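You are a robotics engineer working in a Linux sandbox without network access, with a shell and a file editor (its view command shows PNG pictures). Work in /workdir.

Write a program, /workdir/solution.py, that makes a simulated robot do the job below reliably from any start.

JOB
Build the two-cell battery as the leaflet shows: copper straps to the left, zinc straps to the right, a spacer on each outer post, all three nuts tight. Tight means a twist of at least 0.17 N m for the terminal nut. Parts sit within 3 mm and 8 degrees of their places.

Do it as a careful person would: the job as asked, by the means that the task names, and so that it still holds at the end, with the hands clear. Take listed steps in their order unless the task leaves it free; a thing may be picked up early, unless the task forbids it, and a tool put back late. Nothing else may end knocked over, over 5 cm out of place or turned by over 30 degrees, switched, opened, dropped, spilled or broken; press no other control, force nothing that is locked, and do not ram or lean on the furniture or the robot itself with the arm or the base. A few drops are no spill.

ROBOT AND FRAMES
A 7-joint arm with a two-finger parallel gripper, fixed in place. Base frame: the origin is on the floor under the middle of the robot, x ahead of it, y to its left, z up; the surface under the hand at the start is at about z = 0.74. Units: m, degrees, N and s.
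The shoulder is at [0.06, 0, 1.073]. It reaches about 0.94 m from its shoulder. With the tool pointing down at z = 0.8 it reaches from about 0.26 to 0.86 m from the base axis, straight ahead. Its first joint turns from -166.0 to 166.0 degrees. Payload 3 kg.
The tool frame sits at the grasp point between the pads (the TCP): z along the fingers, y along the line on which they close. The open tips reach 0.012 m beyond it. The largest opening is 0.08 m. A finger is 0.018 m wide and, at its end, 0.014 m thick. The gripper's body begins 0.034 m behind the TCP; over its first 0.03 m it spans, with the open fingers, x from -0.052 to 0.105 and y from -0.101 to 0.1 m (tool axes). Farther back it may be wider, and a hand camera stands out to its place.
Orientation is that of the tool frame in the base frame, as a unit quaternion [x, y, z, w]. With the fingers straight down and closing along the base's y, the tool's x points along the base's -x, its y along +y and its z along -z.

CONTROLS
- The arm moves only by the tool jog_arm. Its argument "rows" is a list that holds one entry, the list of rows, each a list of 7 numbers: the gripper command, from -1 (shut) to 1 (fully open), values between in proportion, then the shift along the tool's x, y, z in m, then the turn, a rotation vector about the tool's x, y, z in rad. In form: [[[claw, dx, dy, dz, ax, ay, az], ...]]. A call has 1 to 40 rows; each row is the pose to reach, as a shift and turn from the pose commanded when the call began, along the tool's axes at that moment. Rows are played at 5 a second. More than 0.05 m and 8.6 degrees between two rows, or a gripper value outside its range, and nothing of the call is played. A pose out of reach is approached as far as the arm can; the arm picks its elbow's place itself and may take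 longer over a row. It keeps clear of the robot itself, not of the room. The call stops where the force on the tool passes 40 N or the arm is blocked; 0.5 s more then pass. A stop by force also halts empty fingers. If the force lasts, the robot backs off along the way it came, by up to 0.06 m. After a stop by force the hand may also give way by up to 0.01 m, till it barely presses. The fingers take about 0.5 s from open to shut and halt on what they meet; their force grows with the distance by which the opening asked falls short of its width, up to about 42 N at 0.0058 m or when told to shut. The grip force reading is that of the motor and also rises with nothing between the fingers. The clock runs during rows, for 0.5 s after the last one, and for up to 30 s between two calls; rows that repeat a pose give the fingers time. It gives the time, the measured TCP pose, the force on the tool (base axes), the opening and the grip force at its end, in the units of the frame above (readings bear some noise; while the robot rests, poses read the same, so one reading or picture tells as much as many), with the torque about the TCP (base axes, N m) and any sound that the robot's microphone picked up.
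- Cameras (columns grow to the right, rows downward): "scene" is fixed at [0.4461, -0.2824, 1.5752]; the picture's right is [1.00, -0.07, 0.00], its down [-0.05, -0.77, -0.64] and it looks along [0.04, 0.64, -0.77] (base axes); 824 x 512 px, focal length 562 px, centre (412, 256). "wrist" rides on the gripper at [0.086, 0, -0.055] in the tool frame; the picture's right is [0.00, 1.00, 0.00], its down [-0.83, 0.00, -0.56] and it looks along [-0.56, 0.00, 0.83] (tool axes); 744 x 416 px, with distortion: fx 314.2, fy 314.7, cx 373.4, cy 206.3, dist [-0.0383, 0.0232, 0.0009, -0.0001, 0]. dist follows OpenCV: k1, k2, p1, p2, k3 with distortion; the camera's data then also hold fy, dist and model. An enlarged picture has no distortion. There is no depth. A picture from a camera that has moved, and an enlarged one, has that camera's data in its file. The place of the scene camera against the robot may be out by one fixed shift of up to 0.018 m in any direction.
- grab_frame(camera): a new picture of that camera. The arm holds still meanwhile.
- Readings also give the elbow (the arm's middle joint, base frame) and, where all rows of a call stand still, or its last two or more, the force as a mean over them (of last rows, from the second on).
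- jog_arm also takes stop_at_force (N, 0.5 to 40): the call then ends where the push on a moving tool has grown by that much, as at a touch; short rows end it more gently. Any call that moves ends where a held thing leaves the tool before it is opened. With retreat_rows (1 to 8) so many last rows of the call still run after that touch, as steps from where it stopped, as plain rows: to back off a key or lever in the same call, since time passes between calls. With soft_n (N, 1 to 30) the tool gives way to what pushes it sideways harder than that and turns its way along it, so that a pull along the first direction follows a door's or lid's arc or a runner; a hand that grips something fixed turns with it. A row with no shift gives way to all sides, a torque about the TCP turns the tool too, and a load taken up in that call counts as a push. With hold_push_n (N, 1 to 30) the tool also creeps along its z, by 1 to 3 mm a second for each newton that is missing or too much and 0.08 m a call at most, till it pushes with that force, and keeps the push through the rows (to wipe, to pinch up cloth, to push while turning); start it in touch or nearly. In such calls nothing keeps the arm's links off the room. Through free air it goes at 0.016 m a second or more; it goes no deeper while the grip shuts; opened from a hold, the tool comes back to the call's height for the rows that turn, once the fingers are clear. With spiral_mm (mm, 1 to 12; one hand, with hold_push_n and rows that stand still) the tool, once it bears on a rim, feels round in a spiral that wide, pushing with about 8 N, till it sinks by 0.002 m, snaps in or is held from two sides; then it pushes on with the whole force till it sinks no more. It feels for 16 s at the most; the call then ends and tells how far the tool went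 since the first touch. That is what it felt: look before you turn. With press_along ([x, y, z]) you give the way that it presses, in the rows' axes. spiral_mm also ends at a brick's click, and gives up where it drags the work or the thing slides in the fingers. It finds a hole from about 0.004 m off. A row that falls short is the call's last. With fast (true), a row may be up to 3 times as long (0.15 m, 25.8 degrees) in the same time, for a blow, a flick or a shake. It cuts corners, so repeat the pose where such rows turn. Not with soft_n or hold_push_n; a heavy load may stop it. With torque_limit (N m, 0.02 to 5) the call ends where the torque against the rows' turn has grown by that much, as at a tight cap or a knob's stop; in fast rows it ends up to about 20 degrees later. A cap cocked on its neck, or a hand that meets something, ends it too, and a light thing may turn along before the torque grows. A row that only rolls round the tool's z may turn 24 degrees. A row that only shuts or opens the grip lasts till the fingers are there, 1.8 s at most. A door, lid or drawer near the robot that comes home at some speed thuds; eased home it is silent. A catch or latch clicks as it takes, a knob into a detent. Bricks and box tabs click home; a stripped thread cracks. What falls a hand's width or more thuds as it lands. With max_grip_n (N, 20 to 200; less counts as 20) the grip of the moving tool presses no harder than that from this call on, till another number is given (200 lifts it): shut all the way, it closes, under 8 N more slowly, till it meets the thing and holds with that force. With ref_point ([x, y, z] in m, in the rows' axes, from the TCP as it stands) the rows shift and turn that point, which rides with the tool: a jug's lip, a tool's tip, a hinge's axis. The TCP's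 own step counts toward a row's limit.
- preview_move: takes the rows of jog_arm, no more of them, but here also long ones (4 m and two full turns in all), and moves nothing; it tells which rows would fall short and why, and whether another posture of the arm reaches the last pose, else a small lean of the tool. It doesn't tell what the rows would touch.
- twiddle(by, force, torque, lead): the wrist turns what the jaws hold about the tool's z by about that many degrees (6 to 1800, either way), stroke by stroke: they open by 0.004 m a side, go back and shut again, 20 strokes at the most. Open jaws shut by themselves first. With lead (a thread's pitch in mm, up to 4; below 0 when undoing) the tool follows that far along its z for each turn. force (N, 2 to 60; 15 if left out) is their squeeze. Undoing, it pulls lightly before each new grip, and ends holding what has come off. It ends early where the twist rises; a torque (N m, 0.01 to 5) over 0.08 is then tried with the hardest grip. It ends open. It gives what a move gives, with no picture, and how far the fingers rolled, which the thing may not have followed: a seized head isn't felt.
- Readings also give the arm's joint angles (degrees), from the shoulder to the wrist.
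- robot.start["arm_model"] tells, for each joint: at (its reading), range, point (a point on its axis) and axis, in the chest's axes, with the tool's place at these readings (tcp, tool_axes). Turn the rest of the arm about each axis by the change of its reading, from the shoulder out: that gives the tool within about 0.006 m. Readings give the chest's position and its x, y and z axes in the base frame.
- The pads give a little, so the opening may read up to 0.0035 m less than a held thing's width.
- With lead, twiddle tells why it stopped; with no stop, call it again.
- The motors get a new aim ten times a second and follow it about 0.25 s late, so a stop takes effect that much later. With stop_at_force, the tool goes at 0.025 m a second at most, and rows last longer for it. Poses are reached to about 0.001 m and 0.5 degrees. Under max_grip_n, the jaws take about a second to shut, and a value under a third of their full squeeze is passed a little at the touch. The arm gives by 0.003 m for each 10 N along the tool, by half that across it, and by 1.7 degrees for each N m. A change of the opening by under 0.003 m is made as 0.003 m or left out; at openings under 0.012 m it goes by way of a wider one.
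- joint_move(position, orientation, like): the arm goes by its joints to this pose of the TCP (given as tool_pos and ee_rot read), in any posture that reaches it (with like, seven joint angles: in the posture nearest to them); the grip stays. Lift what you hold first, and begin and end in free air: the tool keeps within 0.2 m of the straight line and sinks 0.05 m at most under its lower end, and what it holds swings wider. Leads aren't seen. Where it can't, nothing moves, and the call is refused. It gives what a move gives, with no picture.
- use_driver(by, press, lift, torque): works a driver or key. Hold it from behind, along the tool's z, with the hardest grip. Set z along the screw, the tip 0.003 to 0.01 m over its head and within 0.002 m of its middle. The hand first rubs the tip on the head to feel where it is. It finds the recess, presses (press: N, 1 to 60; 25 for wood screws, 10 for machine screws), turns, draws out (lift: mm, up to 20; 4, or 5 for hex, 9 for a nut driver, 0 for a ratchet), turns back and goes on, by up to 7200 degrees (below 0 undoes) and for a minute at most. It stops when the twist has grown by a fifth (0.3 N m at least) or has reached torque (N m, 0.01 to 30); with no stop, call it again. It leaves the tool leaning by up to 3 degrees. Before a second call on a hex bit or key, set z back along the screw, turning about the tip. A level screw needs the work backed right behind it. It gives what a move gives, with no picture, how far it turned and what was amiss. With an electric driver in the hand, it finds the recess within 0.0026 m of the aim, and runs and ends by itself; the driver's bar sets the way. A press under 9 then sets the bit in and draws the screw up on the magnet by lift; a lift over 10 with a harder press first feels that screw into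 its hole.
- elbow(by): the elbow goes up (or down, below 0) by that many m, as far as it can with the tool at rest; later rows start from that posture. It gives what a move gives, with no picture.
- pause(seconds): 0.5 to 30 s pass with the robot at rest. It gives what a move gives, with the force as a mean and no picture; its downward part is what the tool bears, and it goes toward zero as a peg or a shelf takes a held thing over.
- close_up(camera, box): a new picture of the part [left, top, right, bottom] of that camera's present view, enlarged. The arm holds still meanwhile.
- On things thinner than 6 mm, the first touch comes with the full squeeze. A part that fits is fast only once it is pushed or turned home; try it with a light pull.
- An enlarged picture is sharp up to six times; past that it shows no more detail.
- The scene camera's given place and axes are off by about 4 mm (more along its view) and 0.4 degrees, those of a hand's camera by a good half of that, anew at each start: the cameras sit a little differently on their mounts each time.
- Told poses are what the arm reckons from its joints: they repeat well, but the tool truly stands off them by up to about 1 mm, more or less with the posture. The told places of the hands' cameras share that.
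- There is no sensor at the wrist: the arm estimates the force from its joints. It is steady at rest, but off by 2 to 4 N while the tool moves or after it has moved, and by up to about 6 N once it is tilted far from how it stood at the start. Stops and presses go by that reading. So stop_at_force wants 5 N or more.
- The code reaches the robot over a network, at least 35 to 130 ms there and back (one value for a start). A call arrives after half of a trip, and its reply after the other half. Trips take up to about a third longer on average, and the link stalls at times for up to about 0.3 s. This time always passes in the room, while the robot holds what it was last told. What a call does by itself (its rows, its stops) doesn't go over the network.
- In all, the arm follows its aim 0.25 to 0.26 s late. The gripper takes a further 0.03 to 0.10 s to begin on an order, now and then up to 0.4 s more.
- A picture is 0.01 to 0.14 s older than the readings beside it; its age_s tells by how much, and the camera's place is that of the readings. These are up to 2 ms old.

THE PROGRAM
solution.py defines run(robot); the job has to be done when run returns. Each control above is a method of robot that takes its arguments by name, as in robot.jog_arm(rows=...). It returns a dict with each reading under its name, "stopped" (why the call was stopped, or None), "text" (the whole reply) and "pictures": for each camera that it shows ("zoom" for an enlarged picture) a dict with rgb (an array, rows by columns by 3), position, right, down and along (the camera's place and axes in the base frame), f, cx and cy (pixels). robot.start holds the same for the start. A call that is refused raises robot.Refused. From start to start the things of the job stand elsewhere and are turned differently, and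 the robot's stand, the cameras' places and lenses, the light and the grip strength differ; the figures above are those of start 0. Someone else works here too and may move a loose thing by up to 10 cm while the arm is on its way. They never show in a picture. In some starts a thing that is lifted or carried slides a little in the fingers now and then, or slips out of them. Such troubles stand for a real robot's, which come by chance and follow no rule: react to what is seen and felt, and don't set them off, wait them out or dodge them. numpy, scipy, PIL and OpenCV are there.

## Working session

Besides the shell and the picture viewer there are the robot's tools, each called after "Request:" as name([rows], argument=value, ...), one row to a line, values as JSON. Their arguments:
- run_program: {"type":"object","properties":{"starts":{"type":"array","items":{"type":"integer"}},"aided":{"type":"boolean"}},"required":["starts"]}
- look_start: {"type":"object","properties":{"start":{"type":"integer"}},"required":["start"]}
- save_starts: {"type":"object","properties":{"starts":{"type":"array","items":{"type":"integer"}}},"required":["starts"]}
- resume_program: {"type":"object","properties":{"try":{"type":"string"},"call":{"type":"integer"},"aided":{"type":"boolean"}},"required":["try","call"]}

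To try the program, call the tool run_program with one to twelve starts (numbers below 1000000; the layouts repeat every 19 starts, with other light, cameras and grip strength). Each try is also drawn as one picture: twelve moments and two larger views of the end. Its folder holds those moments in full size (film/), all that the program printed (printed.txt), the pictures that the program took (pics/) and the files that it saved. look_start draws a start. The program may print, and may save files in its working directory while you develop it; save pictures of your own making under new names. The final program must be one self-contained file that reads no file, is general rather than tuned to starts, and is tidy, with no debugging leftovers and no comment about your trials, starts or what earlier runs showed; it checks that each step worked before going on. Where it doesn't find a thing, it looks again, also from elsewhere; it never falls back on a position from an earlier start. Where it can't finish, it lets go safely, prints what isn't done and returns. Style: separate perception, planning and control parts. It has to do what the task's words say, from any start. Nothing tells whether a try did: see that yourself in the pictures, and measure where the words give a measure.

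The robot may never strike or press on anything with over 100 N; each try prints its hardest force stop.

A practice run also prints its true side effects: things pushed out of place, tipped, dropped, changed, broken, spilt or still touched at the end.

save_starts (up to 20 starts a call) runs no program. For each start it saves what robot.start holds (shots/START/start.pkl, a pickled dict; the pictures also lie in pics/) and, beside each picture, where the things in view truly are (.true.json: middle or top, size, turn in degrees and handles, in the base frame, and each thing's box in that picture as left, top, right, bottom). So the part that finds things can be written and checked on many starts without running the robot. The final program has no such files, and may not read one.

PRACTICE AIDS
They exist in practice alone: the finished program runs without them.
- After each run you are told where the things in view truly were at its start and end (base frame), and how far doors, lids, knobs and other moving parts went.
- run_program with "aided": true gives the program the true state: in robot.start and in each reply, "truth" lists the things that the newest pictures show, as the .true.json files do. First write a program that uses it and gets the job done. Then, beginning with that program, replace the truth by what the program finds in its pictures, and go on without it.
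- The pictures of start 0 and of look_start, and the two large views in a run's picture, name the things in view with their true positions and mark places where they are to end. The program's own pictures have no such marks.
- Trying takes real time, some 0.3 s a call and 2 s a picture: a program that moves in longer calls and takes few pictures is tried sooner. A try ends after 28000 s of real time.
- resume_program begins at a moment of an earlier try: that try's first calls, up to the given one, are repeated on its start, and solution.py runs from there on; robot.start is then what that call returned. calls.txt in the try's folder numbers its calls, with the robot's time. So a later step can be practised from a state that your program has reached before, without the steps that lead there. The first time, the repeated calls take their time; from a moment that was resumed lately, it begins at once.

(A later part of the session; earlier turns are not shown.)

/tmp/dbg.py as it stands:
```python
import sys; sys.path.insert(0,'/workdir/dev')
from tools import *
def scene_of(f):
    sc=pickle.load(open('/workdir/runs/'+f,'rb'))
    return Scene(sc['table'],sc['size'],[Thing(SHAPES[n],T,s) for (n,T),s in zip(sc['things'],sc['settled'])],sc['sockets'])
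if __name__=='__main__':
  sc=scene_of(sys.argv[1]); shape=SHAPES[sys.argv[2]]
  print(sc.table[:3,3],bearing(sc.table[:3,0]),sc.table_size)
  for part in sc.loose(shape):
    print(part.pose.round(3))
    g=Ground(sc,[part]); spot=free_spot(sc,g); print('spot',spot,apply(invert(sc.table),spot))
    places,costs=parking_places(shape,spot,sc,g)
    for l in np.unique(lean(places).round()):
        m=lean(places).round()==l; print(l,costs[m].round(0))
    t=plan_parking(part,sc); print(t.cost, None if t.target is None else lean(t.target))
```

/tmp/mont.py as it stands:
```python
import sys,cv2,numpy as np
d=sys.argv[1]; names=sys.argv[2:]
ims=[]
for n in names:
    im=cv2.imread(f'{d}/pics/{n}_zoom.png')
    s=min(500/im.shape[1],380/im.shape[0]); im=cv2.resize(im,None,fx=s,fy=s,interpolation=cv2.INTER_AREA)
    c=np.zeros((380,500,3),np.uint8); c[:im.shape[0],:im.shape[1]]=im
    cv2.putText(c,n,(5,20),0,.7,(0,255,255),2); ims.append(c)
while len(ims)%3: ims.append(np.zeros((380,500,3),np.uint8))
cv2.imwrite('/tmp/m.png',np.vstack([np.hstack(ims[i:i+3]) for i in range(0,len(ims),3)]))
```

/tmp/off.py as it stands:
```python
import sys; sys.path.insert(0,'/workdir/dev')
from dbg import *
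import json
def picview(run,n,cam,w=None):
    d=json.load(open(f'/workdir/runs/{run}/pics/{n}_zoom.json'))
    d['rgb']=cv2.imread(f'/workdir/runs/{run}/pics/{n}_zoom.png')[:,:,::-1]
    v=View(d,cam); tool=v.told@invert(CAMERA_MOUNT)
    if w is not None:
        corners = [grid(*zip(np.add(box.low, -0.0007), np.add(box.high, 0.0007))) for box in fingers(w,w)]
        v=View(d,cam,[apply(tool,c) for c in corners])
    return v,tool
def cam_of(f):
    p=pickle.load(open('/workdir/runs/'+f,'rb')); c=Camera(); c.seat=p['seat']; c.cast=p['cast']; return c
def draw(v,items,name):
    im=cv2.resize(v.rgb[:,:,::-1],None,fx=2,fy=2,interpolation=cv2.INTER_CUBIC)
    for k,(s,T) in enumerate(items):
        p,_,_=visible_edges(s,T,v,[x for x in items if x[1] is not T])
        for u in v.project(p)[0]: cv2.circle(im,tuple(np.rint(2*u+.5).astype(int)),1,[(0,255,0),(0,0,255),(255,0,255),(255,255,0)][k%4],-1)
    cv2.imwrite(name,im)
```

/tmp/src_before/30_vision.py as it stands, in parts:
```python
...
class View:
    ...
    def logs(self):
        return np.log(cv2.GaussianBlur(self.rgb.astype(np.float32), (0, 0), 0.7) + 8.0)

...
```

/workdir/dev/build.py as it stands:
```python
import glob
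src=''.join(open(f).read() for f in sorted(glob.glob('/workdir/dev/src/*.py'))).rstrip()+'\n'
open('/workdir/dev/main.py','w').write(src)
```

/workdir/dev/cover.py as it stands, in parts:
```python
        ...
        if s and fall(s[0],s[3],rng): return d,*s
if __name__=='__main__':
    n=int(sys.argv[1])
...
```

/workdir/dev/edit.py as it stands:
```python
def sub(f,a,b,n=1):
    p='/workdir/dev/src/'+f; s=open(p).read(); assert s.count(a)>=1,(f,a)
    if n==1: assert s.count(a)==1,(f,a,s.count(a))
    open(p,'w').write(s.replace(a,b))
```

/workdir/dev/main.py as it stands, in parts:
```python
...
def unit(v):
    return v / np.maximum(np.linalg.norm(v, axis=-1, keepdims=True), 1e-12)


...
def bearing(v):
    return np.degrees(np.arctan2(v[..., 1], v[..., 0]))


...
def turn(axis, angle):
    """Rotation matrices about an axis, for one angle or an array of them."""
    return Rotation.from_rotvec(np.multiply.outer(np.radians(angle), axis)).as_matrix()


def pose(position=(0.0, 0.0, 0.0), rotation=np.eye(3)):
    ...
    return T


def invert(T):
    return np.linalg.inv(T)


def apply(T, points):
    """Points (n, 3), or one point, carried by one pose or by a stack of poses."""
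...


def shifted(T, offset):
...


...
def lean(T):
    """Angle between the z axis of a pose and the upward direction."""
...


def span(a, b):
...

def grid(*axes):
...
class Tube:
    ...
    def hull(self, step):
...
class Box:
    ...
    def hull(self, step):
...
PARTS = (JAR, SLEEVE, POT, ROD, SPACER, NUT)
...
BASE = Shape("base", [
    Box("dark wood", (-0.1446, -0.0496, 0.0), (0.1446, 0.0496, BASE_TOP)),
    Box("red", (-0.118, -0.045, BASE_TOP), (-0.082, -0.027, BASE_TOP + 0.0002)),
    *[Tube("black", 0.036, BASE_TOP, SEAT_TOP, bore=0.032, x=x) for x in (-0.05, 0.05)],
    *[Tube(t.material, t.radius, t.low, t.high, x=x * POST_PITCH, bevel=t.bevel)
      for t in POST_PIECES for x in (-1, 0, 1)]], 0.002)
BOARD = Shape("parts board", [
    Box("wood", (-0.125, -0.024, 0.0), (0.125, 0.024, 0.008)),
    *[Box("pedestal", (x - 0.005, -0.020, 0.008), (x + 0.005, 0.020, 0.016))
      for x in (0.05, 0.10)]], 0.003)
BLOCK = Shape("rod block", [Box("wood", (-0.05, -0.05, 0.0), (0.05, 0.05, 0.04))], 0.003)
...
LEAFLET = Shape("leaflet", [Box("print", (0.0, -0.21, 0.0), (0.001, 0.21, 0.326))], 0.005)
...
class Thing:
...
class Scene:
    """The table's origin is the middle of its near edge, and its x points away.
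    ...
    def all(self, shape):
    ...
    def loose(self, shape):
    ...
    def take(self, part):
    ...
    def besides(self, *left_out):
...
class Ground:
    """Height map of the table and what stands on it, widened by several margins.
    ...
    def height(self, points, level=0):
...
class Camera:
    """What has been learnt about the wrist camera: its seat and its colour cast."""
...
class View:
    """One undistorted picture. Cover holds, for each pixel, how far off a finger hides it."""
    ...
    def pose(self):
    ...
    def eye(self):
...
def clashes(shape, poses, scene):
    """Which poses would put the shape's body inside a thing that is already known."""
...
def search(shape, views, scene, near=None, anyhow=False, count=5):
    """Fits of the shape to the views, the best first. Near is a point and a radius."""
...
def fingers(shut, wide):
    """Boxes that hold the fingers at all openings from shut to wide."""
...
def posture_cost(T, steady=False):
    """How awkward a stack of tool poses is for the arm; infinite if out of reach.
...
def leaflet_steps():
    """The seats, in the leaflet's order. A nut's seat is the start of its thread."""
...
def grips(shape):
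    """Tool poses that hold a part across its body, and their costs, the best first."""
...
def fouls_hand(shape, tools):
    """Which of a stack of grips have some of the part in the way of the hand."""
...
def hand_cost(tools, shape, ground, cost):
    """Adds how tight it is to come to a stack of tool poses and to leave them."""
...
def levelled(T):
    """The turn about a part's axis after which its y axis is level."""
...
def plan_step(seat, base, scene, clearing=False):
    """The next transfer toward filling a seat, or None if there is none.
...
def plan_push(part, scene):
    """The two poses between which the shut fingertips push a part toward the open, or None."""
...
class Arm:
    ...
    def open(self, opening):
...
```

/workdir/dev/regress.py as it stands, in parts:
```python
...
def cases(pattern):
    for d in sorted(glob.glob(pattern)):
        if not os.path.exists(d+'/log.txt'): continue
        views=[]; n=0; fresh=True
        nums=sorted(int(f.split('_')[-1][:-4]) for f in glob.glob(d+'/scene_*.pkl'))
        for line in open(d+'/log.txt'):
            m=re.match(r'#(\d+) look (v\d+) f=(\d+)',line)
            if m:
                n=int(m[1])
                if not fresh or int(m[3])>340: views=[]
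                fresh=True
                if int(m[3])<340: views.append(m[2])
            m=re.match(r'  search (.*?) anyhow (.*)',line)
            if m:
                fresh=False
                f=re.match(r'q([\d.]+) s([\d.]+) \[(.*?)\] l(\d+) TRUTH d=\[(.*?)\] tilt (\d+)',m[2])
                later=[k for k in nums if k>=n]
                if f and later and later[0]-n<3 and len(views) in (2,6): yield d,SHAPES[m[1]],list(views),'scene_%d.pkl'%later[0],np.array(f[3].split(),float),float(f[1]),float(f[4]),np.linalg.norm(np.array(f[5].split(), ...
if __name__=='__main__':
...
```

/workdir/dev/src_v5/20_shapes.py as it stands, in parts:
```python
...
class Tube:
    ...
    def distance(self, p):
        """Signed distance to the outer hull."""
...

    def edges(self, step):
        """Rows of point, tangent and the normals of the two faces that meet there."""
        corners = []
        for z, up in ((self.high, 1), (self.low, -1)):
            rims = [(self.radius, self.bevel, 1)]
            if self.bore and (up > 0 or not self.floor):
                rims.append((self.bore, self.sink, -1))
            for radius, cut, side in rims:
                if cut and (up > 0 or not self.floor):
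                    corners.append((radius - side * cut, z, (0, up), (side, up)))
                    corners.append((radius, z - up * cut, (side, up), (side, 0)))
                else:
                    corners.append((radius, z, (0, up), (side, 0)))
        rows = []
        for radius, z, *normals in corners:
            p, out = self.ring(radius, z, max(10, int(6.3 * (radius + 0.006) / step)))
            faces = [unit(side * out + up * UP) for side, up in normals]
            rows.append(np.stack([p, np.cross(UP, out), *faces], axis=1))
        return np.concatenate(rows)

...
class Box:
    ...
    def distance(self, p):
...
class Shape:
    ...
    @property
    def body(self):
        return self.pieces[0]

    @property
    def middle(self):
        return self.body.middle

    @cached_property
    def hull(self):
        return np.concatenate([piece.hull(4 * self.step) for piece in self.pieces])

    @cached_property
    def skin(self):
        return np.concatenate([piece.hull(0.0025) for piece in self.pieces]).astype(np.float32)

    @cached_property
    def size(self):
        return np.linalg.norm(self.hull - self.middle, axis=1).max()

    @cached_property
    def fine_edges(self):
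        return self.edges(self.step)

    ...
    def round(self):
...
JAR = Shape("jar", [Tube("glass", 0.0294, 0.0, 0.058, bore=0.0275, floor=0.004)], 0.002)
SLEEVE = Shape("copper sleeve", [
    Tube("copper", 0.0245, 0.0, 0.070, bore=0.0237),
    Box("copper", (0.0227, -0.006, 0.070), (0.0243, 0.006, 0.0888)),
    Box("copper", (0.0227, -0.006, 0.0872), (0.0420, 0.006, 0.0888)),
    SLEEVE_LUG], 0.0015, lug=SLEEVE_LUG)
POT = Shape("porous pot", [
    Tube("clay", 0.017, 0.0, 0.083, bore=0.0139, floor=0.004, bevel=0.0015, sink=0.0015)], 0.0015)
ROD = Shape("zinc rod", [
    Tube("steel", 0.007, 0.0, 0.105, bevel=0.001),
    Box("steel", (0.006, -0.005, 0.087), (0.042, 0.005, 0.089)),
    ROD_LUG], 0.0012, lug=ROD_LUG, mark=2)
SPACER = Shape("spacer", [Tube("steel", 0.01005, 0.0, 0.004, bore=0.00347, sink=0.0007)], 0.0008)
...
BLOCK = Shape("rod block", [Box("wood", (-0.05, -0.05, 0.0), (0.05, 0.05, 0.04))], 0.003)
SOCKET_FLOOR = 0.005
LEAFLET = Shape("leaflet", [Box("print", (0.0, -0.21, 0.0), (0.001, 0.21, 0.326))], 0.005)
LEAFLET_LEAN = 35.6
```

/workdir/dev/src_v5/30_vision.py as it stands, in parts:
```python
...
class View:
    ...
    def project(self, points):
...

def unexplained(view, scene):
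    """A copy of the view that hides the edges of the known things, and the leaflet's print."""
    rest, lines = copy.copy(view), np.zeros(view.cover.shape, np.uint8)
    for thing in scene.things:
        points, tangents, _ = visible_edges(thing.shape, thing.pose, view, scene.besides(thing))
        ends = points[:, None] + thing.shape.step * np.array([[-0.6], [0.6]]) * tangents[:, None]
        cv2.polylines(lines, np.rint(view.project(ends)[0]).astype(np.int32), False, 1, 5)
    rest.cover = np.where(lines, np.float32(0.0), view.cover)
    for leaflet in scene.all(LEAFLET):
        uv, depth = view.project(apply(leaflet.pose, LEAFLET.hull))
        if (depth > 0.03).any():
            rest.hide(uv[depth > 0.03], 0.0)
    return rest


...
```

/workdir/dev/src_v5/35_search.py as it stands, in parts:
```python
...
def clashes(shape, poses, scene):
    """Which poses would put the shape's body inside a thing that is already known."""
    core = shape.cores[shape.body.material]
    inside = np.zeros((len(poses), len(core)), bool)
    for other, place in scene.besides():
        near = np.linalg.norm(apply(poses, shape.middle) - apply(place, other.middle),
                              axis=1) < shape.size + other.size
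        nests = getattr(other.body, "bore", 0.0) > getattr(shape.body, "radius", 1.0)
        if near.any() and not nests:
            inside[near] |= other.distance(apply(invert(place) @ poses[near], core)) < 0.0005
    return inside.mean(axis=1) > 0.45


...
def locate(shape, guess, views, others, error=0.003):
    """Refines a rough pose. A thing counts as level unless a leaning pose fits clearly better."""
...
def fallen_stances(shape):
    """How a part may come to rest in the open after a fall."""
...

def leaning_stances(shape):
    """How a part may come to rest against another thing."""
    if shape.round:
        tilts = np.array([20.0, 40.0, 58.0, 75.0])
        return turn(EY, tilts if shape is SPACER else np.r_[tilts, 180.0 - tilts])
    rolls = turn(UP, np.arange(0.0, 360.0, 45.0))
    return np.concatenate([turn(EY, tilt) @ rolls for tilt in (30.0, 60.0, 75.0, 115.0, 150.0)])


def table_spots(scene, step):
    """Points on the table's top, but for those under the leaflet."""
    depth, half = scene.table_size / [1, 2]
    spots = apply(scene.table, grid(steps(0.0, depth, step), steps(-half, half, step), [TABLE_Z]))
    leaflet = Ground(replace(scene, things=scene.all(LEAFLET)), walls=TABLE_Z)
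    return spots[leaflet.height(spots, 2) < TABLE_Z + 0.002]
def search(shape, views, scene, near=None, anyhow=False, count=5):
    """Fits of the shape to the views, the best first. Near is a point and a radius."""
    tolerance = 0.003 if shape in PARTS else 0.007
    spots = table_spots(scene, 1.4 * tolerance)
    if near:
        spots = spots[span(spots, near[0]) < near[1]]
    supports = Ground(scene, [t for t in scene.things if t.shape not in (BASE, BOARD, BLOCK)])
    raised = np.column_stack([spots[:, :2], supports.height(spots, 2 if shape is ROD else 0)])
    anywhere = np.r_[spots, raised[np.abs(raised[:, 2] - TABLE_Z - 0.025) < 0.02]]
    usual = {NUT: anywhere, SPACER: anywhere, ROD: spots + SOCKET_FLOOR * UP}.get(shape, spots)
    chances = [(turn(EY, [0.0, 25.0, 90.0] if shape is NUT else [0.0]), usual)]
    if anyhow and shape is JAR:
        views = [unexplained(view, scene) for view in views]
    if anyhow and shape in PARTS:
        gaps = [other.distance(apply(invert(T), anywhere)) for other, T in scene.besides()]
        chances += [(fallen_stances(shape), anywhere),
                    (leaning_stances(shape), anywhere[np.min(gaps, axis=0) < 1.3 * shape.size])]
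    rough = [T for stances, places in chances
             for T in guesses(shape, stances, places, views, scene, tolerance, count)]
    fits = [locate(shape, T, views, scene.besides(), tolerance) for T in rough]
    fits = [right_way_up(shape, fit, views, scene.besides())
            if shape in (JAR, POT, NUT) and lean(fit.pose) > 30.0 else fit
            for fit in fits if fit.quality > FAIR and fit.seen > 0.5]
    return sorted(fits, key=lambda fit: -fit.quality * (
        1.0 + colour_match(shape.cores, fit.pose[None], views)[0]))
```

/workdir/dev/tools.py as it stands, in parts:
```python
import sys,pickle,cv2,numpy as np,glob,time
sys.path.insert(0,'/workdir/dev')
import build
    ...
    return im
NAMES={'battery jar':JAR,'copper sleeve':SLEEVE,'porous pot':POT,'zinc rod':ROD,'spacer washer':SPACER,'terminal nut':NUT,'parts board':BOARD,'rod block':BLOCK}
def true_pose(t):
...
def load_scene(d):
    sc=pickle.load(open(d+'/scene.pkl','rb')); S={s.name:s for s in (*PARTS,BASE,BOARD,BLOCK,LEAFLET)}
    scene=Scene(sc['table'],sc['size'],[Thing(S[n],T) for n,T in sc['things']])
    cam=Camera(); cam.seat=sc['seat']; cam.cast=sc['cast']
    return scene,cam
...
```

```bash
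cd /workdir && cat > dev/bench.py <<'E'
"""Offline benchmark of the searches for lost parts, from the harness's logs."""
import sys; sys.path.insert(0,'/workdir/dev')
from tools import *
import re,os
cv2.setNumThreads(1)
TN={'jar':'battery jar','copper sleeve':'copper sleeve','porous pot':'porous pot','zinc rod':'zinc rod','spacer':'spacer washer','nut':'terminal nut'}
S={s.name:s for s in (*PARTS,BASE,BOARD,BLOCK,LEAFLET)}
def view_of(name):
    p=pickle.load(open(name+'.pkl','rb')); p['rgb']=cv2.imread(name+'.png')[:,:,::-1].copy()
    cam=Camera(); cam.seat=p['seat']; cam.cast=p['cast']; T=pose(p['tp'],p['tR'])
    corners=[grid(*zip(np.add(b.low,-.0007),np.add(b.high,.0007))) for b in fingers(p['w'],p['w'])]
    v=View(p,cam,[apply(T,c) for c in corners]); v.truth=p['truth'] or []; return v
def centres(s,T):
    P=apply(T,s.hull); return np.array([(P.min(0)+P.max(0))/2,apply(T,(s.hull.min(0)+s.hull.max(0))/2)])
def cases():
    out=[]
    for log in sorted(glob.glob('/workdir/runs/0[2-9]*/log.txt')):
        d=os.path.dirname(log); looks=[]; fresh=False; n=0; scene=None; at=None; first=True; count=0
        for line in open(log):
            m=re.match(r'#(\d+)',line)
            if m: n=int(m.group(1))
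            m=re.match(r'#\d+ look (v\d+) f=(\d+)',line)
            if m:
                if not fresh: looks=[]
                looks.append(m.group(1)); fresh=True
            elif line.startswith('  locate') or line.startswith('  search'): fresh=False
            if line.startswith('==') and ' at [' in line:
                scene='scene.pkl' if first else 'scene_%d.pkl'%n; first=False; count=0
                at=[float(x) for x in line.split(' at [')[1].split(']')[0].split()]
            if 'PUSH' in line: scene=scene
            m=re.match(r'  search (.*?) anyhow',line)
            if m and scene and len(looks)>=2 and os.path.exists(d+'/'+scene):
                count+=1
                if count<=3: out.append((d,scene,at,m.group(1),list(looks)))
    return out
def load(case):
    d,scene,at,name,looks=case; shape=S[name]
    sc=pickle.load(open(d+'/'+scene,'rb'))
    scene=Scene(sc['table'],sc['size'],[Thing(S[n],T,s) for (n,T),s in zip(sc['things'],sc.get('settled') or [False]*99)])
    part=min((t for t in scene.things if t.shape in PARTS),key=lambda t:np.linalg.norm(t.pose[:3,3]-at))
    if part.shape is not shape: return None
    scene.things.remove(part)
    views=[view_of(d+'/'+v) for v in looks]
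    tr={tuple(t['centre']):t for v in views for t in v.truth if t['name']==TN[name]}
    lost=[t for t in tr.values() if all(np.linalg.norm(centres(shape,k.pose)-t['centre'],axis=1).min()>.007 for k in scene.all(shape))]
    near=None
    if len(views)==2:
        v=views[0]; near=(v.eye+v.pose[:3,2]*(v.eye[2]-.77)/-v.pose[2,2],.22)
    return shape,scene,views,lost,near
if __name__=='__main__':
    part,of=int(sys.argv[1]),int(sys.argv[2]); only=sys.argv[3:] 
    for k,case in enumerate(cases()):
        if k%of!=part or (only and case[3] not in only and str(k) not in only): continue
        try: c=load(case)
        except Exception as e: print(k,'skip',e); continue
        if not c: continue
        shape,scene,views,lost,near=c; t=time.time()
        fits=[f for f in search(shape,views,scene,near,True,4) if not clashes(shape,f.pose[None],scene)[0]]
        def err(f): return min([np.linalg.norm(centres(shape,f.pose)-x['centre'],axis=1).min() for x in lost]+[1])
        res='none' if not fits else 'OK' if err(fits[0])<.008 else 'later' if any(err(f)<.008 for f in fits) else 'WRONG'
        print(k,case[0][-12:],case[3].replace(' ','_'),case[4][0],len(views),'lost',len(lost),res,'%.0fs'%(time.time()-t),[(x['centre'],x['tilt']) for x in lost],' | '.join('q%.2f s%.1f e%.0f l%.0f'%(f.quality,f.seen,1000*err(f),lean(f.pose)) for f in fits[:3]),flush=True)
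E
cd dev; (python bench.py 0 2 > /tmp/b0_0.txt 2>&1 &  python bench.py 1 2 > /tmp/b0_1.txt 2>&1; wait); cat /tmp/b0_?.txt | sort -n > /tmp/b0.txt; wc -l /tmp/b0.txt; awk '{print $3,($7>0?"lost":"nolost"),$8}' /tmp/b0.txt | sort | uniq -c; grep -v " OK " /tmp/b0.txt | cut -c1-200
```

```text
Still running in the background as job /tmp/bash_jobs.1000/6990658979a6 (pid 11621).
```

```bash
cat /tmp/bash_jobs.1000/6990658979a6/stdout
```

```text
124 /tmp/b0.txt
     24 copper_sleeve lost OK
      1 copper_sleeve lost WRONG
      3 copper_sleeve lost none
     13 jar lost OK
      4 jar lost none
     20 nut lost OK
      3 nut lost WRONG
     25 porous_pot lost OK
      5 spacer lost OK
     25 zinc_rod lost OK
      1 zinc_rod lost none
8 /020_start63 nut v086 2 lost 1 WRONG 6s [([-0.178, -1.0, 0.007], 180)] q0.56 s0.5 e1000 l79
9 /020_start63 nut v088 6 lost 1 WRONG 10s [([-0.178, -1.0, 0.007], 180)] q0.58 s0.7 e1000 l86 | q0.64 s1.0 e1000 l75 | q0.64 s1.0 e1000 l75
10 /020_start63 nut v095 6 lost 1 WRONG 9s [([-0.178, -1.0, 0.007], 180)] q0.58 s0.7 e1000 l163
36 /021_start65 zinc_rod v062 6 lost 1 none 17s [([0.825, 0.286, 0.756], 90)] 
37 /021_start67 jar v011 2 lost 1 none 8s [([0.176, 0.472, 0.769], 90)] 
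39 /021_start67 jar v023 2 lost 2 none 7s [([0.194, 0.469, 0.77], 90), ([0.459, 0.345, 0.781], 0)] 
42 /021_start72 jar v014 2 lost 1 none 8s [([13.492, -1.936, -59.983], 54)] 
43 /021_start72 jar v016 6 lost 1 none 19s [([13.492, -1.936, -59.983], 54)] 
89 030_start153 copper_sleeve v020 2 lost 1 none 11s [([0.883, 0.634, 0.019], 90)] 
90 030_start153 copper_sleeve v022 6 lost 1 none 24s [([0.883, 0.634, 0.019], 90)] 
91 030_start153 copper_sleeve v028 6 lost 1 none 20s [([0.883, 0.634, 0.019], 90)] 
111 030_start162 copper_sleeve v024 2 lost 1 WRONG 7s [([0.246, 0.703, 0.747], 90)] q0.68 s1.3 e10 l90 | q0.55 s1.7 e21 l90
```

```bash
cd /workdir/dev && cp -r src src_v5b && python - <<'E'
from edit import sub
sub('20_shapes.py','''    @cached_property
    def skin(self):
        return np.concatenate([piece.hull(0.0025) for piece in self.pieces]).astype(np.float32)
''','''    @cached_property
    def skins(self):
        return [piece.hull(0.0025).astype(np.float32) for piece in self.pieces]

    @cached_property
    def skin(self):
        return np.concatenate(self.skins)
''')
sub('20_shapes.py','''    def edges(self, step):
        """The edges of all pieces''','''    def holds(self, other):
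        """Whether another shape's body fits into the hollow of this one's."""
        return getattr(self.body, "bore", 0.0) > getattr(other.body, "radius", np.inf)

    def edges(self, step):
        """The edges of all pieces''')
sub('30_vision.py','''def unexplained(view, scene):
    """A copy of the view that hides the edges of the known things, and the leaflet's print."""
''','''def unexplained_colours(view, scene, materials):
    """A copy of the view in which known things hide what is behind them.

    Where they are of one of the materials, they hide what is in front of them too.
    """
    rest, nearest = copy.copy(view), np.full_like(view.cover, np.inf)
    for shape, place in scene.besides():
        for piece, skin in zip(shape.pieces, shape.skins):
            if piece.material != "glass":
                uv, depth = view.project(apply(place, skin))
                index, shown = view.cells(uv, depth)
                behind = (depth[shown] + 0.008) * (piece.material not in materials)
                np.minimum.at(nearest.ravel(), index[shown], behind)
    rest.cover = np.minimum(view.cover, cv2.erode(nearest, np.ones((3, 3), np.uint8)))
    return rest


def unexplained_edges(view, scene):
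    """A copy of the view that hides the edges of the known things, and the leaflet's print."""
''')
sub('35_search.py','''        nests = getattr(other.body, "bore", 0.0) > getattr(shape.body, "radius", 1.0)
        if near.any() and not nests:
''','''        if near.any() and not other.holds(shape):
''')
sub('35_search.py','''def leaning_stances(shape):
    """How a part may come to rest against another thing."""
    if shape.round:
        tilts = np.array([20.0, 40.0, 58.0, 75.0])
        return turn(EY, tilts if shape is SPACER else np.r_[tilts, 180.0 - tilts])
    rolls = turn(UP, np.arange(0.0, 360.0, 45.0))
    return np.concatenate([turn(EY, tilt) @ rolls for tilt in (30.0, 60.0, 75.0, 115.0, 150.0)])
''','''def leaning_stances(shape):
    """How a part may come to rest against another thing."""
    if shape.round:
        tilts = np.array([20.0, 40.0, 58.0, 75.0])
        return turn(EY, tilts if shape is SPACER else np.r_[tilts, 180.0 - tilts])
    rolls = turn(UP, np.arange(0.0, 360.0, 45.0))
    return np.concatenate([turn(EY, tilt) @ rolls for tilt in (30.0, 60.0, 75.0, 115.0, 150.0)])


def nested_stances(shape):
    """How a part may come to rest in a cell."""
    rolls = turn(UP, [0.0] if shape.round else np.arange(0.0, 360.0, 60.0))
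    return np.concatenate([turn(EY, [0.0]), turn(EY, 7.0) @ rolls])
''')
sub('35_search.py','''    if anyhow and shape is JAR:
        views = [unexplained(view, scene) for view in views]
    if anyhow and shape in PARTS:
        gaps = [other.distance(apply(invert(T), anywhere)) for other, T in scene.besides()]
        chances += [(fallen_stances(shape), anywhere),
                    (leaning_stances(shape), anywhere[np.min(gaps, axis=0) < 1.3 * shape.size])]
''','''    if anyhow and shape in PARTS:
        views = [unexplained_edges(view, scene) if shape is JAR
                 else unexplained_colours(view, scene, shape.cores) for view in views]
        gaps = [other.distance(apply(invert(T), anywhere)) for other, T in scene.besides()]
        chances += [(fallen_stances(shape), anywhere),
                    (leaning_stances(shape), anywhere[np.min(gaps, axis=0) < 1.3 * shape.size])]
        cells = [span(spots, T[:3, 3]) for other, T in scene.besides() if other.holds(shape)]
        if cells and shape in (SLEEVE, POT, ROD):
            floors = spots[np.min(cells, axis=0) < shape.size] + CELL_FLOOR * UP
            chances.append((nested_stances(shape), floors))
''')
sub('20_shapes.py','''SOCKET_FLOOR = 0.005
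''','''SOCKET_FLOOR, CELL_FLOOR = 0.005, 0.019
''')
E
cat > /tmp/c17x.py <<'E'
import sys; sys.path.insert(0,'/tmp')
from off import *
def show(shape,views,sc,near):
    t=time.time(); fits=search(shape,views,sc,near,True,4)
    for f in fits[:5]: print('  ',round(f.quality,2),round(f.seen,2),f.pose[:3,3],'lean %.0f yaw %.0f'%(lean(f.pose),bearing(f.pose[:3,0])),apply(f.pose,(shape.hull.min(0)+shape.hull.max(0))/2),clashes(shape,f.pose[None],sc))
    print('  %.0fs'%(time.time()-t)); return fits
sc=scene_of('032_start174/scene_149.pkl'); cam=cam_of('032_start174/v040.pkl')
rod=[r for r in sc.loose(ROD) if r.pose[0,3]>.6][0]; sc.take(rod)
views=[picview('031_start174',n,cam,.08)[0] for n in('219','221')]
print(174); fits=show(ROD,views,sc,(np.array([.459,.416,.76]),.22))
if fits:
    v=picview('031_start174','215',cam,.08)[0]; f=locate(ROD,fits[0].pose,[v],sc.besides()); print('close',f.quality,f.seen,f.pose[:3,3],lean(f.pose),bearing(f.pose[:3,0])); draw(v,[(ROD,f.pose)],'/tmp/o215.png')
import re
n=[l for l in open('/workdir/runs/032_start173/log.txt') if l.startswith('#') or l.startswith('== left zinc')]
k=[i for i,l in enumerate(n) if l.startswith('==')][0]; c=re.match(r'#(\d+)',n[k-1]).group(1)
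sc=scene_of(f'032_start173/scene_{c}.pkl'); cam=cam_of('032_start173/v030.pkl')
rod=[r for r in sc.loose(ROD) if r.pose[0,3]>.7][0]; sc.take(rod)
for names,near in((('231','233'),(np.array([.72,.28,.76]),.22)),(('235','237','239','242','244','246'),None),(('248','250','252','255','257','259'),None),(('262','264','266','269','271','273'),None)):
    print(173,names); views=[picview('031_start173',n,cam,.08)[0] for n in names]; fits=show(ROD,views,sc,near)
    if fits and near: pickle.dump(fits[0].pose,open('/tmp/rod173.pkl','wb')); draw(views[1],[(ROD,fits[0].pose)],'/tmp/o233.png')
E
python /tmp/c17x.py
```

```text
174
   0.78 1.34 [0.4674 0.4072 0.7612] lean 1 yaw -31 [0.4889 0.3937 0.814 ] [False]
   0.78 1.34 [0.4672 0.4071 0.7611] lean 1 yaw -31 [0.4888 0.3936 0.8139] [False]
   0.77 1.34 [0.466  0.4067 0.7611] lean 0 yaw -31 [0.4883 0.3935 0.8136] [False]
   0.49 1.36 [0.5035 0.3902 0.7472] lean 24 yaw -36 [0.5043 0.3869 0.8057] [False]
   0.52 1.15 [0.5491 0.351  0.7605] lean 0 yaw 143 [0.5285 0.3667 0.813 ] [False]
  9s
close 0.8441860707690886 0.5907692307692308 [0.4662 0.4063 0.761 ] 0.07568682059406963 -30.60881669433891
173 ('231', '233')
   0.59 0.76 [0.7319 0.3149 0.7473] lean 90 yaw -130 [0.7557 0.2614 0.7475] [False]
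   0.48 0.94 [0.7302 0.314  0.7469] lean 79 yaw -128 [0.7547 0.2616 0.756 ] [False]
  7s
173 ('235', '237', '239', '242', '244', '246')
   0.63 1.56 [0.731  0.3149 0.7445] lean 88 yaw -129 [0.7552 0.2616 0.7476] [False]
  14s
173 ('248', '250', '252', '255', '257', '259')
   0.55 1.35 [0.7279 0.3119 0.7502] lean 92 yaw -129 [0.7523 0.2586 0.7509] [False]
  14s
173 ('262', '264', '266', '269', '271', '273')
   0.53 0.77 [0.7314 0.3149 0.7457] lean 89 yaw -130 [0.7551 0.2614 0.7483] [False]
  14s
```

```bash
cd /workdir/dev && cat > /tmp/p173.py <<'E'
import sys; sys.path.insert(0,'/tmp')
from off import *
import re
n=[l for l in open('/workdir/runs/032_start173/log.txt') if l.startswith('#') or l.startswith('== right zinc')]
k=[i for i,l in enumerate(n) if l.startswith('==')][0]; c=re.match(r'#(\d+)',n[k-1]).group(1)
sc=scene_of(f'032_start173/scene_{c}.pkl')
rod=sc.loose(ROD)[0]; sc.take(rod)
part=Thing(ROD,pickle.load(open('/tmp/rod173.pkl','rb'))); sc.things.append(part)
base=sc.all(BASE)[0].pose; seat=[s for s in leaflet_steps() if s.name=='right zinc rod'][0]
print(part.pose.round(3)); B=sc.all(BLOCK)[0].pose; print('in block frame',(invert(B)@part.pose).round(3))
for it in range(4):
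    t0=time.time(); t=plan_step(seat,base,sc) or plan_step(seat,base,sc,True); print('step',t and (t.cost,t.seat is seat,lean(t.target),180-lean(t.part.pose@t.grip)),time.time()-t0)
    if t: break
    p=plan_push(part,sc)
    if not p: print('no push'); break
    print('push',p[0][:3,3],p[1][:3,3]-p[0][:3,3],bearing(p[1][:3,3]-p[0][:3,3]),180-lean(p[0]),'local',apply(invert(part.pose),p[0][:3,3]))
    part.pose=shifted(part.pose,unit(p[1][:3,3]-p[0][:3,3])*PUSH)
E
python /tmp/p173.py; (python bench.py 0 2 > /tmp/b1_0.txt 2>&1 &  python bench.py 1 2 > /tmp/b1_1.txt 2>&1; wait); cat /tmp/b1_?.txt | sort -n > /tmp/b1.txt; awk '{print $3,($7>0?"lost":"nolost"),$8}' /tmp/b1.txt | sort | uniq -c; grep -v " OK " /tmp/b1.txt | cut -c1-200
```

```text
[[-0.638 -0.02   0.77   0.732]
 [-0.769 -0.011 -0.639  0.315]
 [ 0.021 -1.    -0.008  0.747]
 [ 0.     0.     0.     1.   ]]
in block frame [[ 0.116 -0.006  0.993 -0.037]
 [-0.993 -0.023  0.116  0.057]
 [ 0.022 -1.    -0.009  0.008]
 [ 0.     0.     0.     1.   ]]
step None 19.66252636909485
push [0.734  0.3478 0.7602] [ 0.0255 -0.0442  0.    ] -59.99999999999992 0.0 local [-0.0263 -0.0133 -0.0194]
step None 19.443206787109375
push [0.8097 0.1768 0.7578] [-0.0132  0.0493  0.    ] 104.99999999999997 24.99999999999997 local [ 0.0447 -0.0104  0.1152]
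step None 19.512782096862793
push [0.7424 0.3513 0.7607] [ 0.0255 -0.0442  0.    ] -59.99999999999992 0.0 local [-0.0263 -0.0138 -0.0195]
step None 17.776206016540527
push [0.8168 0.1852 0.7603] [-0.0132  0.0493  0.    ] 104.99999999999997 0.0 local [ 0.0418 -0.0129  0.1111]
Still running in the background as job /tmp/bash_jobs.1000/30f39bccb7c4 (pid 11810).
```

```bash
tail -n +14 /tmp/bash_jobs.1000/30f39bccb7c4/stdout; cd /workdir/dev; cat cover.py; cat cmap.py | head -40; sed -n 110,220p src/40_planning.py
```

```text
push [0.7424 0.3513 0.7607] [ 0.0255 -0.0442  0.    ] -59.99999999999992 0.0 local [-0.0263 -0.0138 -0.0195]
step None 17.776206016540527
push [0.8168 0.1852 0.7603] [-0.0132  0.0493  0.    ] 104.99999999999997 0.0 local [ 0.0418 -0.0129  0.1111]
     24 copper_sleeve lost OK
      1 copper_sleeve lost WRONG
      3 copper_sleeve lost none
     13 jar lost OK
      4 jar lost none
     20 nut lost OK
      1 nut lost WRONG
      2 nut lost none
     25 porous_pot lost OK
      5 spacer lost OK
     23 zinc_rod lost OK
      1 zinc_rod lost WRONG
      2 zinc_rod lost none
8 /020_start63 nut v086 2 lost 1 WRONG 6s [([-0.178, -1.0, 0.007], 180)] q0.52 s0.5 e1000 l80
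9 /020_start63 nut v088 6 lost 1 none 9s [([-0.178, -1.0, 0.007], 180)] 
10 /020_start63 nut v095 6 lost 1 none 9s [([-0.178, -1.0, 0.007], 180)] 
29 /021_start61 zinc_rod v059 2 lost 2 WRONG 15s [([0.547, 0.468, 0.813], 1), ([0.687, 0.466, 0.748], 90)] q0.64 s0.8 e53 l0
35 /021_start65 zinc_rod v060 2 lost 1 none 11s [([0.825, 0.286, 0.756], 90)] 
36 /021_start65 zinc_rod v062 6 lost 1 none 19s [([0.825, 0.286, 0.756], 90)] 
37 /021_start67 jar v011 2 lost 1 none 8s [([0.176, 0.472, 0.769], 90)] 
39 /021_start67 jar v023 2 lost 2 none 8s [([0.194, 0.469, 0.77], 90), ([0.459, 0.345, 0.781], 0)] 
42 /021_start72 jar v014 2 lost 1 none 8s [([13.492, -1.936, -59.983], 54)] 
43 /021_start72 jar v016 6 lost 1 none 21s [([13.492, -1.936, -59.983], 54)] 
89 030_start153 copper_sleeve v020 2 lost 1 none 15s [([0.883, 0.634, 0.019], 90)] 
90 030_start153 copper_sleeve v022 6 lost 1 none 26s [([0.883, 0.634, 0.019], 90)] 
91 030_start153 copper_sleeve v028 6 lost 1 none 22s [([0.883, 0.634, 0.019], 90)] 
111 030_start162 copper_sleeve v024 2 lost 1 WRONG 8s [([0.246, 0.703, 0.747], 90)] q0.68 s1.3 e10 l90 | q0.55 s1.7 e21 l90
"""Offline: random fallen poses, planned to the seat with perfect execution."""
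import sys; sys.path.insert(0,'/workdir/dev')
from tools import *
import copy,collections
cv2.setNumThreads(1)
DIRS=[d for d in sorted(glob.glob('/workdir/runs/02[0-9]_*')) if glob.glob(d+'/scene.pkl') and len(pickle.load(open(d+'/scene.pkl','rb'))['things'])==17]
def stage(d,index):
    scene,_=load_scene(d); base=scene.all(BASE)[0]; base.settled=True; seats=leaflet_steps()
    for seat in seats[:index]:
        c=[t for t in scene.all(seat.shape) if not t.settled]
        if not c: return None
        t=min(c,key=lambda t:span(t.pose[:3,3],SHOULDER))
        if t.shape is ROD: scene.sockets.append(t.pose)
        t.pose=base.pose@seat.pose; t.settled=True
    c=[t for t in scene.all(seats[index].shape) if not t.settled]
    if not c: return None
    for t in c[1:]: t.settled=True
    return scene,base,seats[index],c[0]
def fall(scene,part,rng):
    sh=part.shape; g=Ground(scene,[part]); p0=part.pose[:3,3].copy()
    if sh is ROD: scene.sockets.append(part.pose.copy())
    depth,half=scene.table_size/[1,2]
    def ok(T):
        c=apply(invert(scene.table),apply(T,sh.middle))
        P=apply(T,sh.skin[::3]); h=g.height(P); h=np.where(h>1.5,TABLE_Z,h)
        return .01<c[0]<depth-.01 and abs(c[1])<half-.01 and (P[:,2]-h).min()>-.0015
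    for _ in range(300):
        u=rng.random()
        st=lying_stances(sh)[rng.integers(2)]
        if sh is NUT and u<.6 or sh in(JAR,POT) and u<.2: st=turn(EY,180.)
        if sh is SPACER: st=np.eye(3)
        if sh is ROD and u<.5:
            B=scene.all(BLOCK)[0].pose
            T=pose(apply(B,(*rng.uniform(-.035,.035,2),.047)),turn(UP,rng.uniform(0,360))@turn(EY,90.))
            sgn=rng.choice([-1,1]); last=None
            for roll in np.arange(92,0,-4.):
                P=T@pose((0,0,-.0525),turn(UP,sgn*roll))
                if not ok(P): break
                last=P
            if last is None: continue
            part.pose=last; return True
        spot=np.r_[p0[:2]+rng.normal(size=2)*.05,TABLE_Z]
        if sh in(NUT,SPACER): spot[2]=min(g.height(spot),TABLE_Z+.013)
        T=resting_on(spot,sh,st[None])[rng.integers(24)]
        if not ok(T): continue
        if sh.round and abs(lean(T)-90)<5 and rng.random()<.6:
            d=np.cross(UP,T[:3,2])*rng.choice([-1,1])
            for k in range(60):
                if not ok(shifted(T,d*.002)): break
                T=shifted(T,d*.002)
            c=apply(invert(scene.table),apply(T,sh.middle))
            if not(.013<c[0]<depth-.013 and abs(c[1])<half-.013): continue
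        part.pose=T; return True
def solve(scene,base,seat):
    out=[]
    for k in range(10):
        t=plan_step(seat,base.pose,scene) or plan_step(seat,base.pose,scene,True)
        if t is None:
            part=scene.loose(seat.shape)[0]; st=plan_push(part,scene)
            if st is None or out.count('push')>=4: return out+['NONE'],False
            out.append('push'); d=unit((st[1]-st[0])[:3,3])
            part.pose=shifted(part.pose,d*PUSH); continue
        out.append('%s%s%.0f>%.0f(%.0f)'%('' if t.part.shape is seat.shape else t.part.shape.name+' ','S' if t.seat else 'p',lean(t.part.pose),lean(t.target),t.cost))
        g=Ground(scene,[t.part]); a=t.part.pose@t.grip; b=shifted(t.target,UP*(CARRY_Z-apply(t.target,t.part.shape.hull)[:,2].min()))@t.grip
        home=pose(apply(scene.table,(.2,0,1.0)),hand_rotation(azimuth(apply(scene.table,(.2,0,1.0)))))
        if route(home,backed_off(a),scene) is None: return out+['NOROUTE1'],False
        if route(a,b,replace(scene,things=[x for x in scene.things if x is not t.part]),apply(invert(t.grip),t.part.shape.hull)) is None: return out+['NOROUTE2'],False
        if t.seat: return out,True
        t.part.pose=upright(t.target,np.zeros(3)) if lean(t.target)<20 else t.target
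    return out+['LOOP'],False
def case(index,seed):
    rng=np.random.default_rng(seed*100+index)
    while True:
        d=DIRS[rng.integers(len(DIRS))]; s=stage(d,index)
        if s and fall(s[0],s[3],rng): return d,*s
if __name__=='__main__':
    n=int(sys.argv[1])
    for index in map(int,sys.argv[2:]):
        good=0
        for seed in range(n):
            d,scene,base,seat,part=case(index,seed); t0=time.time()
            at=apply(invert(scene.table),apply(part.pose,part.shape.middle))
            out,ok=solve(scene,base,seat); good+=ok
            print(index,seed,d[-7:],seat.name,at[:2].round(2),' '.join(out),'%.0fs'%(time.time()-t0),flush=True)
        print('==',seat.name,good,'/',n)
import sys; sys.path.insert(0,'/workdir/dev')
from cover import *
def draw(scene,part,trail,title):
    N=380; k=N/1.1
    P=apply(scene.table,grid(np.arange(N)/k*-1+.85,np.arange(N)/k*-1+.55,[0]))
    h=Ground(scene).height(P).reshape(N,N)
    im=cv2.applyColorMap(np.clip((h-.74)*2000,0,255).astype(np.uint8),cv2.COLORMAP_JET)
    px=lambda p:(lambda q:(int((.55-q[1])*k),int((.85-q[0])*k)))(apply(invert(scene.table),np.array(p,float)))
    cv2.circle(im,px(SHOULDER),int(.807*k),(255,255,255),1)
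    for i,p in enumerate(trail): cv2.circle(im,px(p),7 if i==0 else 2,(255,0,255),-1 if i else 1)
    cv2.putText(im,title,(5,20),0,.6,(255,255,255),2); return im
ims=[]
for a in sys.argv[1:]:
    index,seed=map(int,a.split(':'))
    d,scene,base,seat,part=case(index,seed); trail=[apply(part.pose,part.shape.middle)]
    sc=copy.deepcopy(scene.table); im0=None; p0=part.pose.copy()
    for _ in range(4):
        st=plan_push(part,scene)
        if st is None: break
        part.pose=shifted(part.pose,unit((st[1]-st[0])[:3,3])*PUSH); trail.append(apply(part.pose,part.shape.middle))
    part.pose=p0
    ims.append(draw(scene,part,trail,a))
sheet(ims,4)

def crowding(T, ground, shut, wide):
    """How tight it is for the hand at a stack of poses; infinite if it would hit."""
    tips = finger_points(shut, wide, 0.005)
    tight_tips = ground.headroom(T, tips) < [0.0002, 0.001, 0.0015, 0.0015, 0.0015]
    tight_body = body_room(T, ground) < [0.0, 0.002, 0.005, 0.009, 0.014]
    cost = tight_tips @ [0.0, 1.0, 0.3, 0.1, 0.0] + tight_body @ [0.0, 0.0, 1.0, 0.4, 0.15]
    for barred in ground.barred:
        cost[(span(T[:, :3, 3], barred[:3, 3]) < 0.02) & (separation(T, barred)[1] < 20.0)] = np.inf
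    return np.where(tight_tips[:, 0] | tight_body[:, 1], np.inf, cost)


def blend(start, goal, shares, turns):
    """Poses between two, with separate progress for the place and for the rotation."""
    (swing0, yaw0), (swing1, yaw1) = swing_and_yaw(start), swing_and_yaw(goal)
    swing = Rotation.from_rotvec(swing0 + np.outer(turns, swing1 - swing0)).as_matrix()
    place = start[:3, 3] + np.outer(shares, goal[:3, 3] - start[:3, 3])
    return pose(place, swing @ hand_rotation(yaw0 + turns * (yaw1 - yaw0)))


def route(start, goal, scene, load=np.zeros((0, 3))):
    """Legs that go up, across and down, clear of all things. None if there is no way."""
    ground = Ground(scene, walls=TABLE_Z)
    points = np.concatenate([HAND_POINTS, finger_points(0.0, WIDEST, 0.01), load])
    s = np.linspace(0.0, 1.0, 61)
    detour = apply(scene.table, (0.15, 0.0, 0.0)) - (start[:3, 3] + goal[:3, 3]) / 2
    ways = []
    turning = (0.0, 1.0), (0.0, 0.5), (0.5, 1.0), (0.3, 0.7)
    for bow, (begin, end) in itertools.product((0.0, 0.5, 1.0), turning):
        path = blend(start, goal, s, np.clip((s - begin) / (end - begin), 0.0, 1.0))
        path = shifted(path, bow * np.outer(np.sin(np.pi * s), detour * [1, 1, 0]))
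        swept = apply(path, points)
        over_parts = CARRY_Z - swept[..., 2].min(axis=1)
        over_ground = 0.012 - ground.headroom(path, points)[:, 2]
        need = path[:, 2, 3] + np.maximum(over_parts, over_ground)
        need = np.minimum(np.maximum.accumulate(need), np.maximum.accumulate(need[::-1])[::-1])
        path[:, 2, 3] = np.maximum(need, path[:, 2, 3])
        beyond = scene.overhang(swept).max(axis=1)
        beyond = beyond.max() - max(beyond[0], beyond[-1], -0.004)
        strained = max(strain(path).max() - max(strain(start[None])[0], 0.0), 0.0)
        if beyond < 0.005 and strained < 1.0:
            ways.append((path[:, 2, 3].max() + 0.05 * (bow + strained), len(ways), path))
            if over_ground.max() < over_parts.max() + 0.02 and not strained:
                break
    if not ways:
        return None
    path = min(ways)[2]
    return [np.array([start, path[0]]), path, np.array([path[-1], goal])]


def vantage(point, distance, ground, yaw=None, slant=15.0):
    """A free tool pose from which the camera looks at the point, near that yaw and slant."""
    yaw = azimuth(point) if yaw is None else yaw
    turns, slants = grid(np.arange(-180.0, 180.0, 15.0), np.arange(0.0, 61.0, 7.5)).T
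    eye = hand_rotation(yaw + turns, slants - 34.2) @ CAMERA_MOUNT[:3, :3]
    T = pose(point - distance * eye[..., 2], eye) @ invert(CAMERA_MOUNT)
    cost = 0.3 * posture_cost(T) + np.abs(turns) / 40.0 + np.abs(slants - slant) / 10.0
    points = np.concatenate([HAND_POINTS, finger_points(0.0, WIDEST, 0.01)])
    cost[ground.headroom(T, points)[:, -1] < 0.02] = np.inf
    return T[cost.argmin()] if np.isfinite(cost.min()) else None
```

```bash
cd /workdir/dev && cat > /tmp/m173.py <<'E'
import sys; sys.path.insert(0,'/tmp')
from off import *
import re
n=[l for l in open('/workdir/runs/032_start173/log.txt') if l.startswith('#') or l.startswith('== right zinc')]
k=[i for i,l in enumerate(n) if l.startswith('==')][0]; c=re.match(r'#(\d+)',n[k-1]).group(1)
sc=scene_of(f'032_start173/scene_{c}.pkl')
rod=sc.loose(ROD)[0]; sc.take(rod)
part=Thing(ROD,pickle.load(open('/tmp/rod173.pkl','rb'))); sc.things.append(part)
base=sc.all(BASE)[0].pose; seat=[s for s in leaflet_steps() if s.name=='right zinc rod'][0]
def hmap(scene,N=700):
    k=N/1.1
    P=apply(scene.table,grid(np.arange(N)/k*-1+.85,np.arange(N)/k*-1+.55,[0]))
    h=Ground(scene).height(P).reshape(N,N)
    im=cv2.applyColorMap(np.clip((h-.74)*2000,0,255).astype(np.uint8),cv2.COLORMAP_JET)
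    px=lambda p:(lambda q:(int((.55-q[1])*k),int((.85-q[0])*k)))(apply(invert(scene.table),np.array(p,float)))
    cv2.circle(im,px(SHOULDER),int(.807*k),(255,255,255),1); return im
if __name__=='__main__':
  cv2.imwrite('/tmp/h.png',hmap(sc))
  p0=part.pose
  for d in (0,.02,.035,.05,.07,.09):
    part.pose=shifted(p0,d*unit(p0[:3,2]*[1,1,0])); g=Ground(sc,[part])
    turns=levelled(part.pose)@TURNS; holds=np.concatenate([turns@grip for grip,_ in grips(ROD)]); flaw=np.repeat([f for _,f in grips(ROD)],24)
    c=flaw+posture_cost(part.pose@holds); ok=np.isfinite(c); holds,c=holds[ok],c[ok]; n0=len(c)
    ok=~fouls_hand(ROD,holds); holds,c=holds[ok],c[ok]; n1=len(c)
    t=time.time(); c=hand_cost(part.pose@holds,ROD,g,c); print(d,n0,n1,np.isfinite(c).sum(),c.min(),time.time()-t)
E
python /tmp/m173.py; grep -E "^(29|35) " /tmp/b0.txt /tmp/b1.txt | cut -c1-220
```

```text
0 1470 1112 0 inf 0.30272793769836426
0.02 1334 1022 0 inf 0.290696382522583
0.035 1230 960 0 inf 0.26079320907592773
0.05 1166 928 0 inf 0.2687551975250244
0.07 1078 864 0 inf 0.2479534149169922
0.09 1034 848 0 inf 0.24698209762573242
/tmp/b0.txt:29 /021_start61 zinc_rod v059 2 lost 2 OK 11s [([0.547, 0.468, 0.813], 1), ([0.687, 0.466, 0.748], 90)] q0.80 s1.6 e0 l1 | q0.50 s1.4 e12 l28 | q0.49 s1.6 e4 l88
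/tmp/b0.txt:35 /021_start65 zinc_rod v060 2 lost 1 OK 10s [([0.825, 0.286, 0.756], 90)] q0.48 s1.8 e6 l91
/tmp/b1.txt:29 /021_start61 zinc_rod v059 2 lost 2 WRONG 15s [([0.547, 0.468, 0.813], 1), ([0.687, 0.466, 0.748], 90)] q0.64 s0.8 e53 l0
/tmp/b1.txt:35 /021_start65 zinc_rod v060 2 lost 1 none 11s [([0.825, 0.286, 0.756], 90)] 
```

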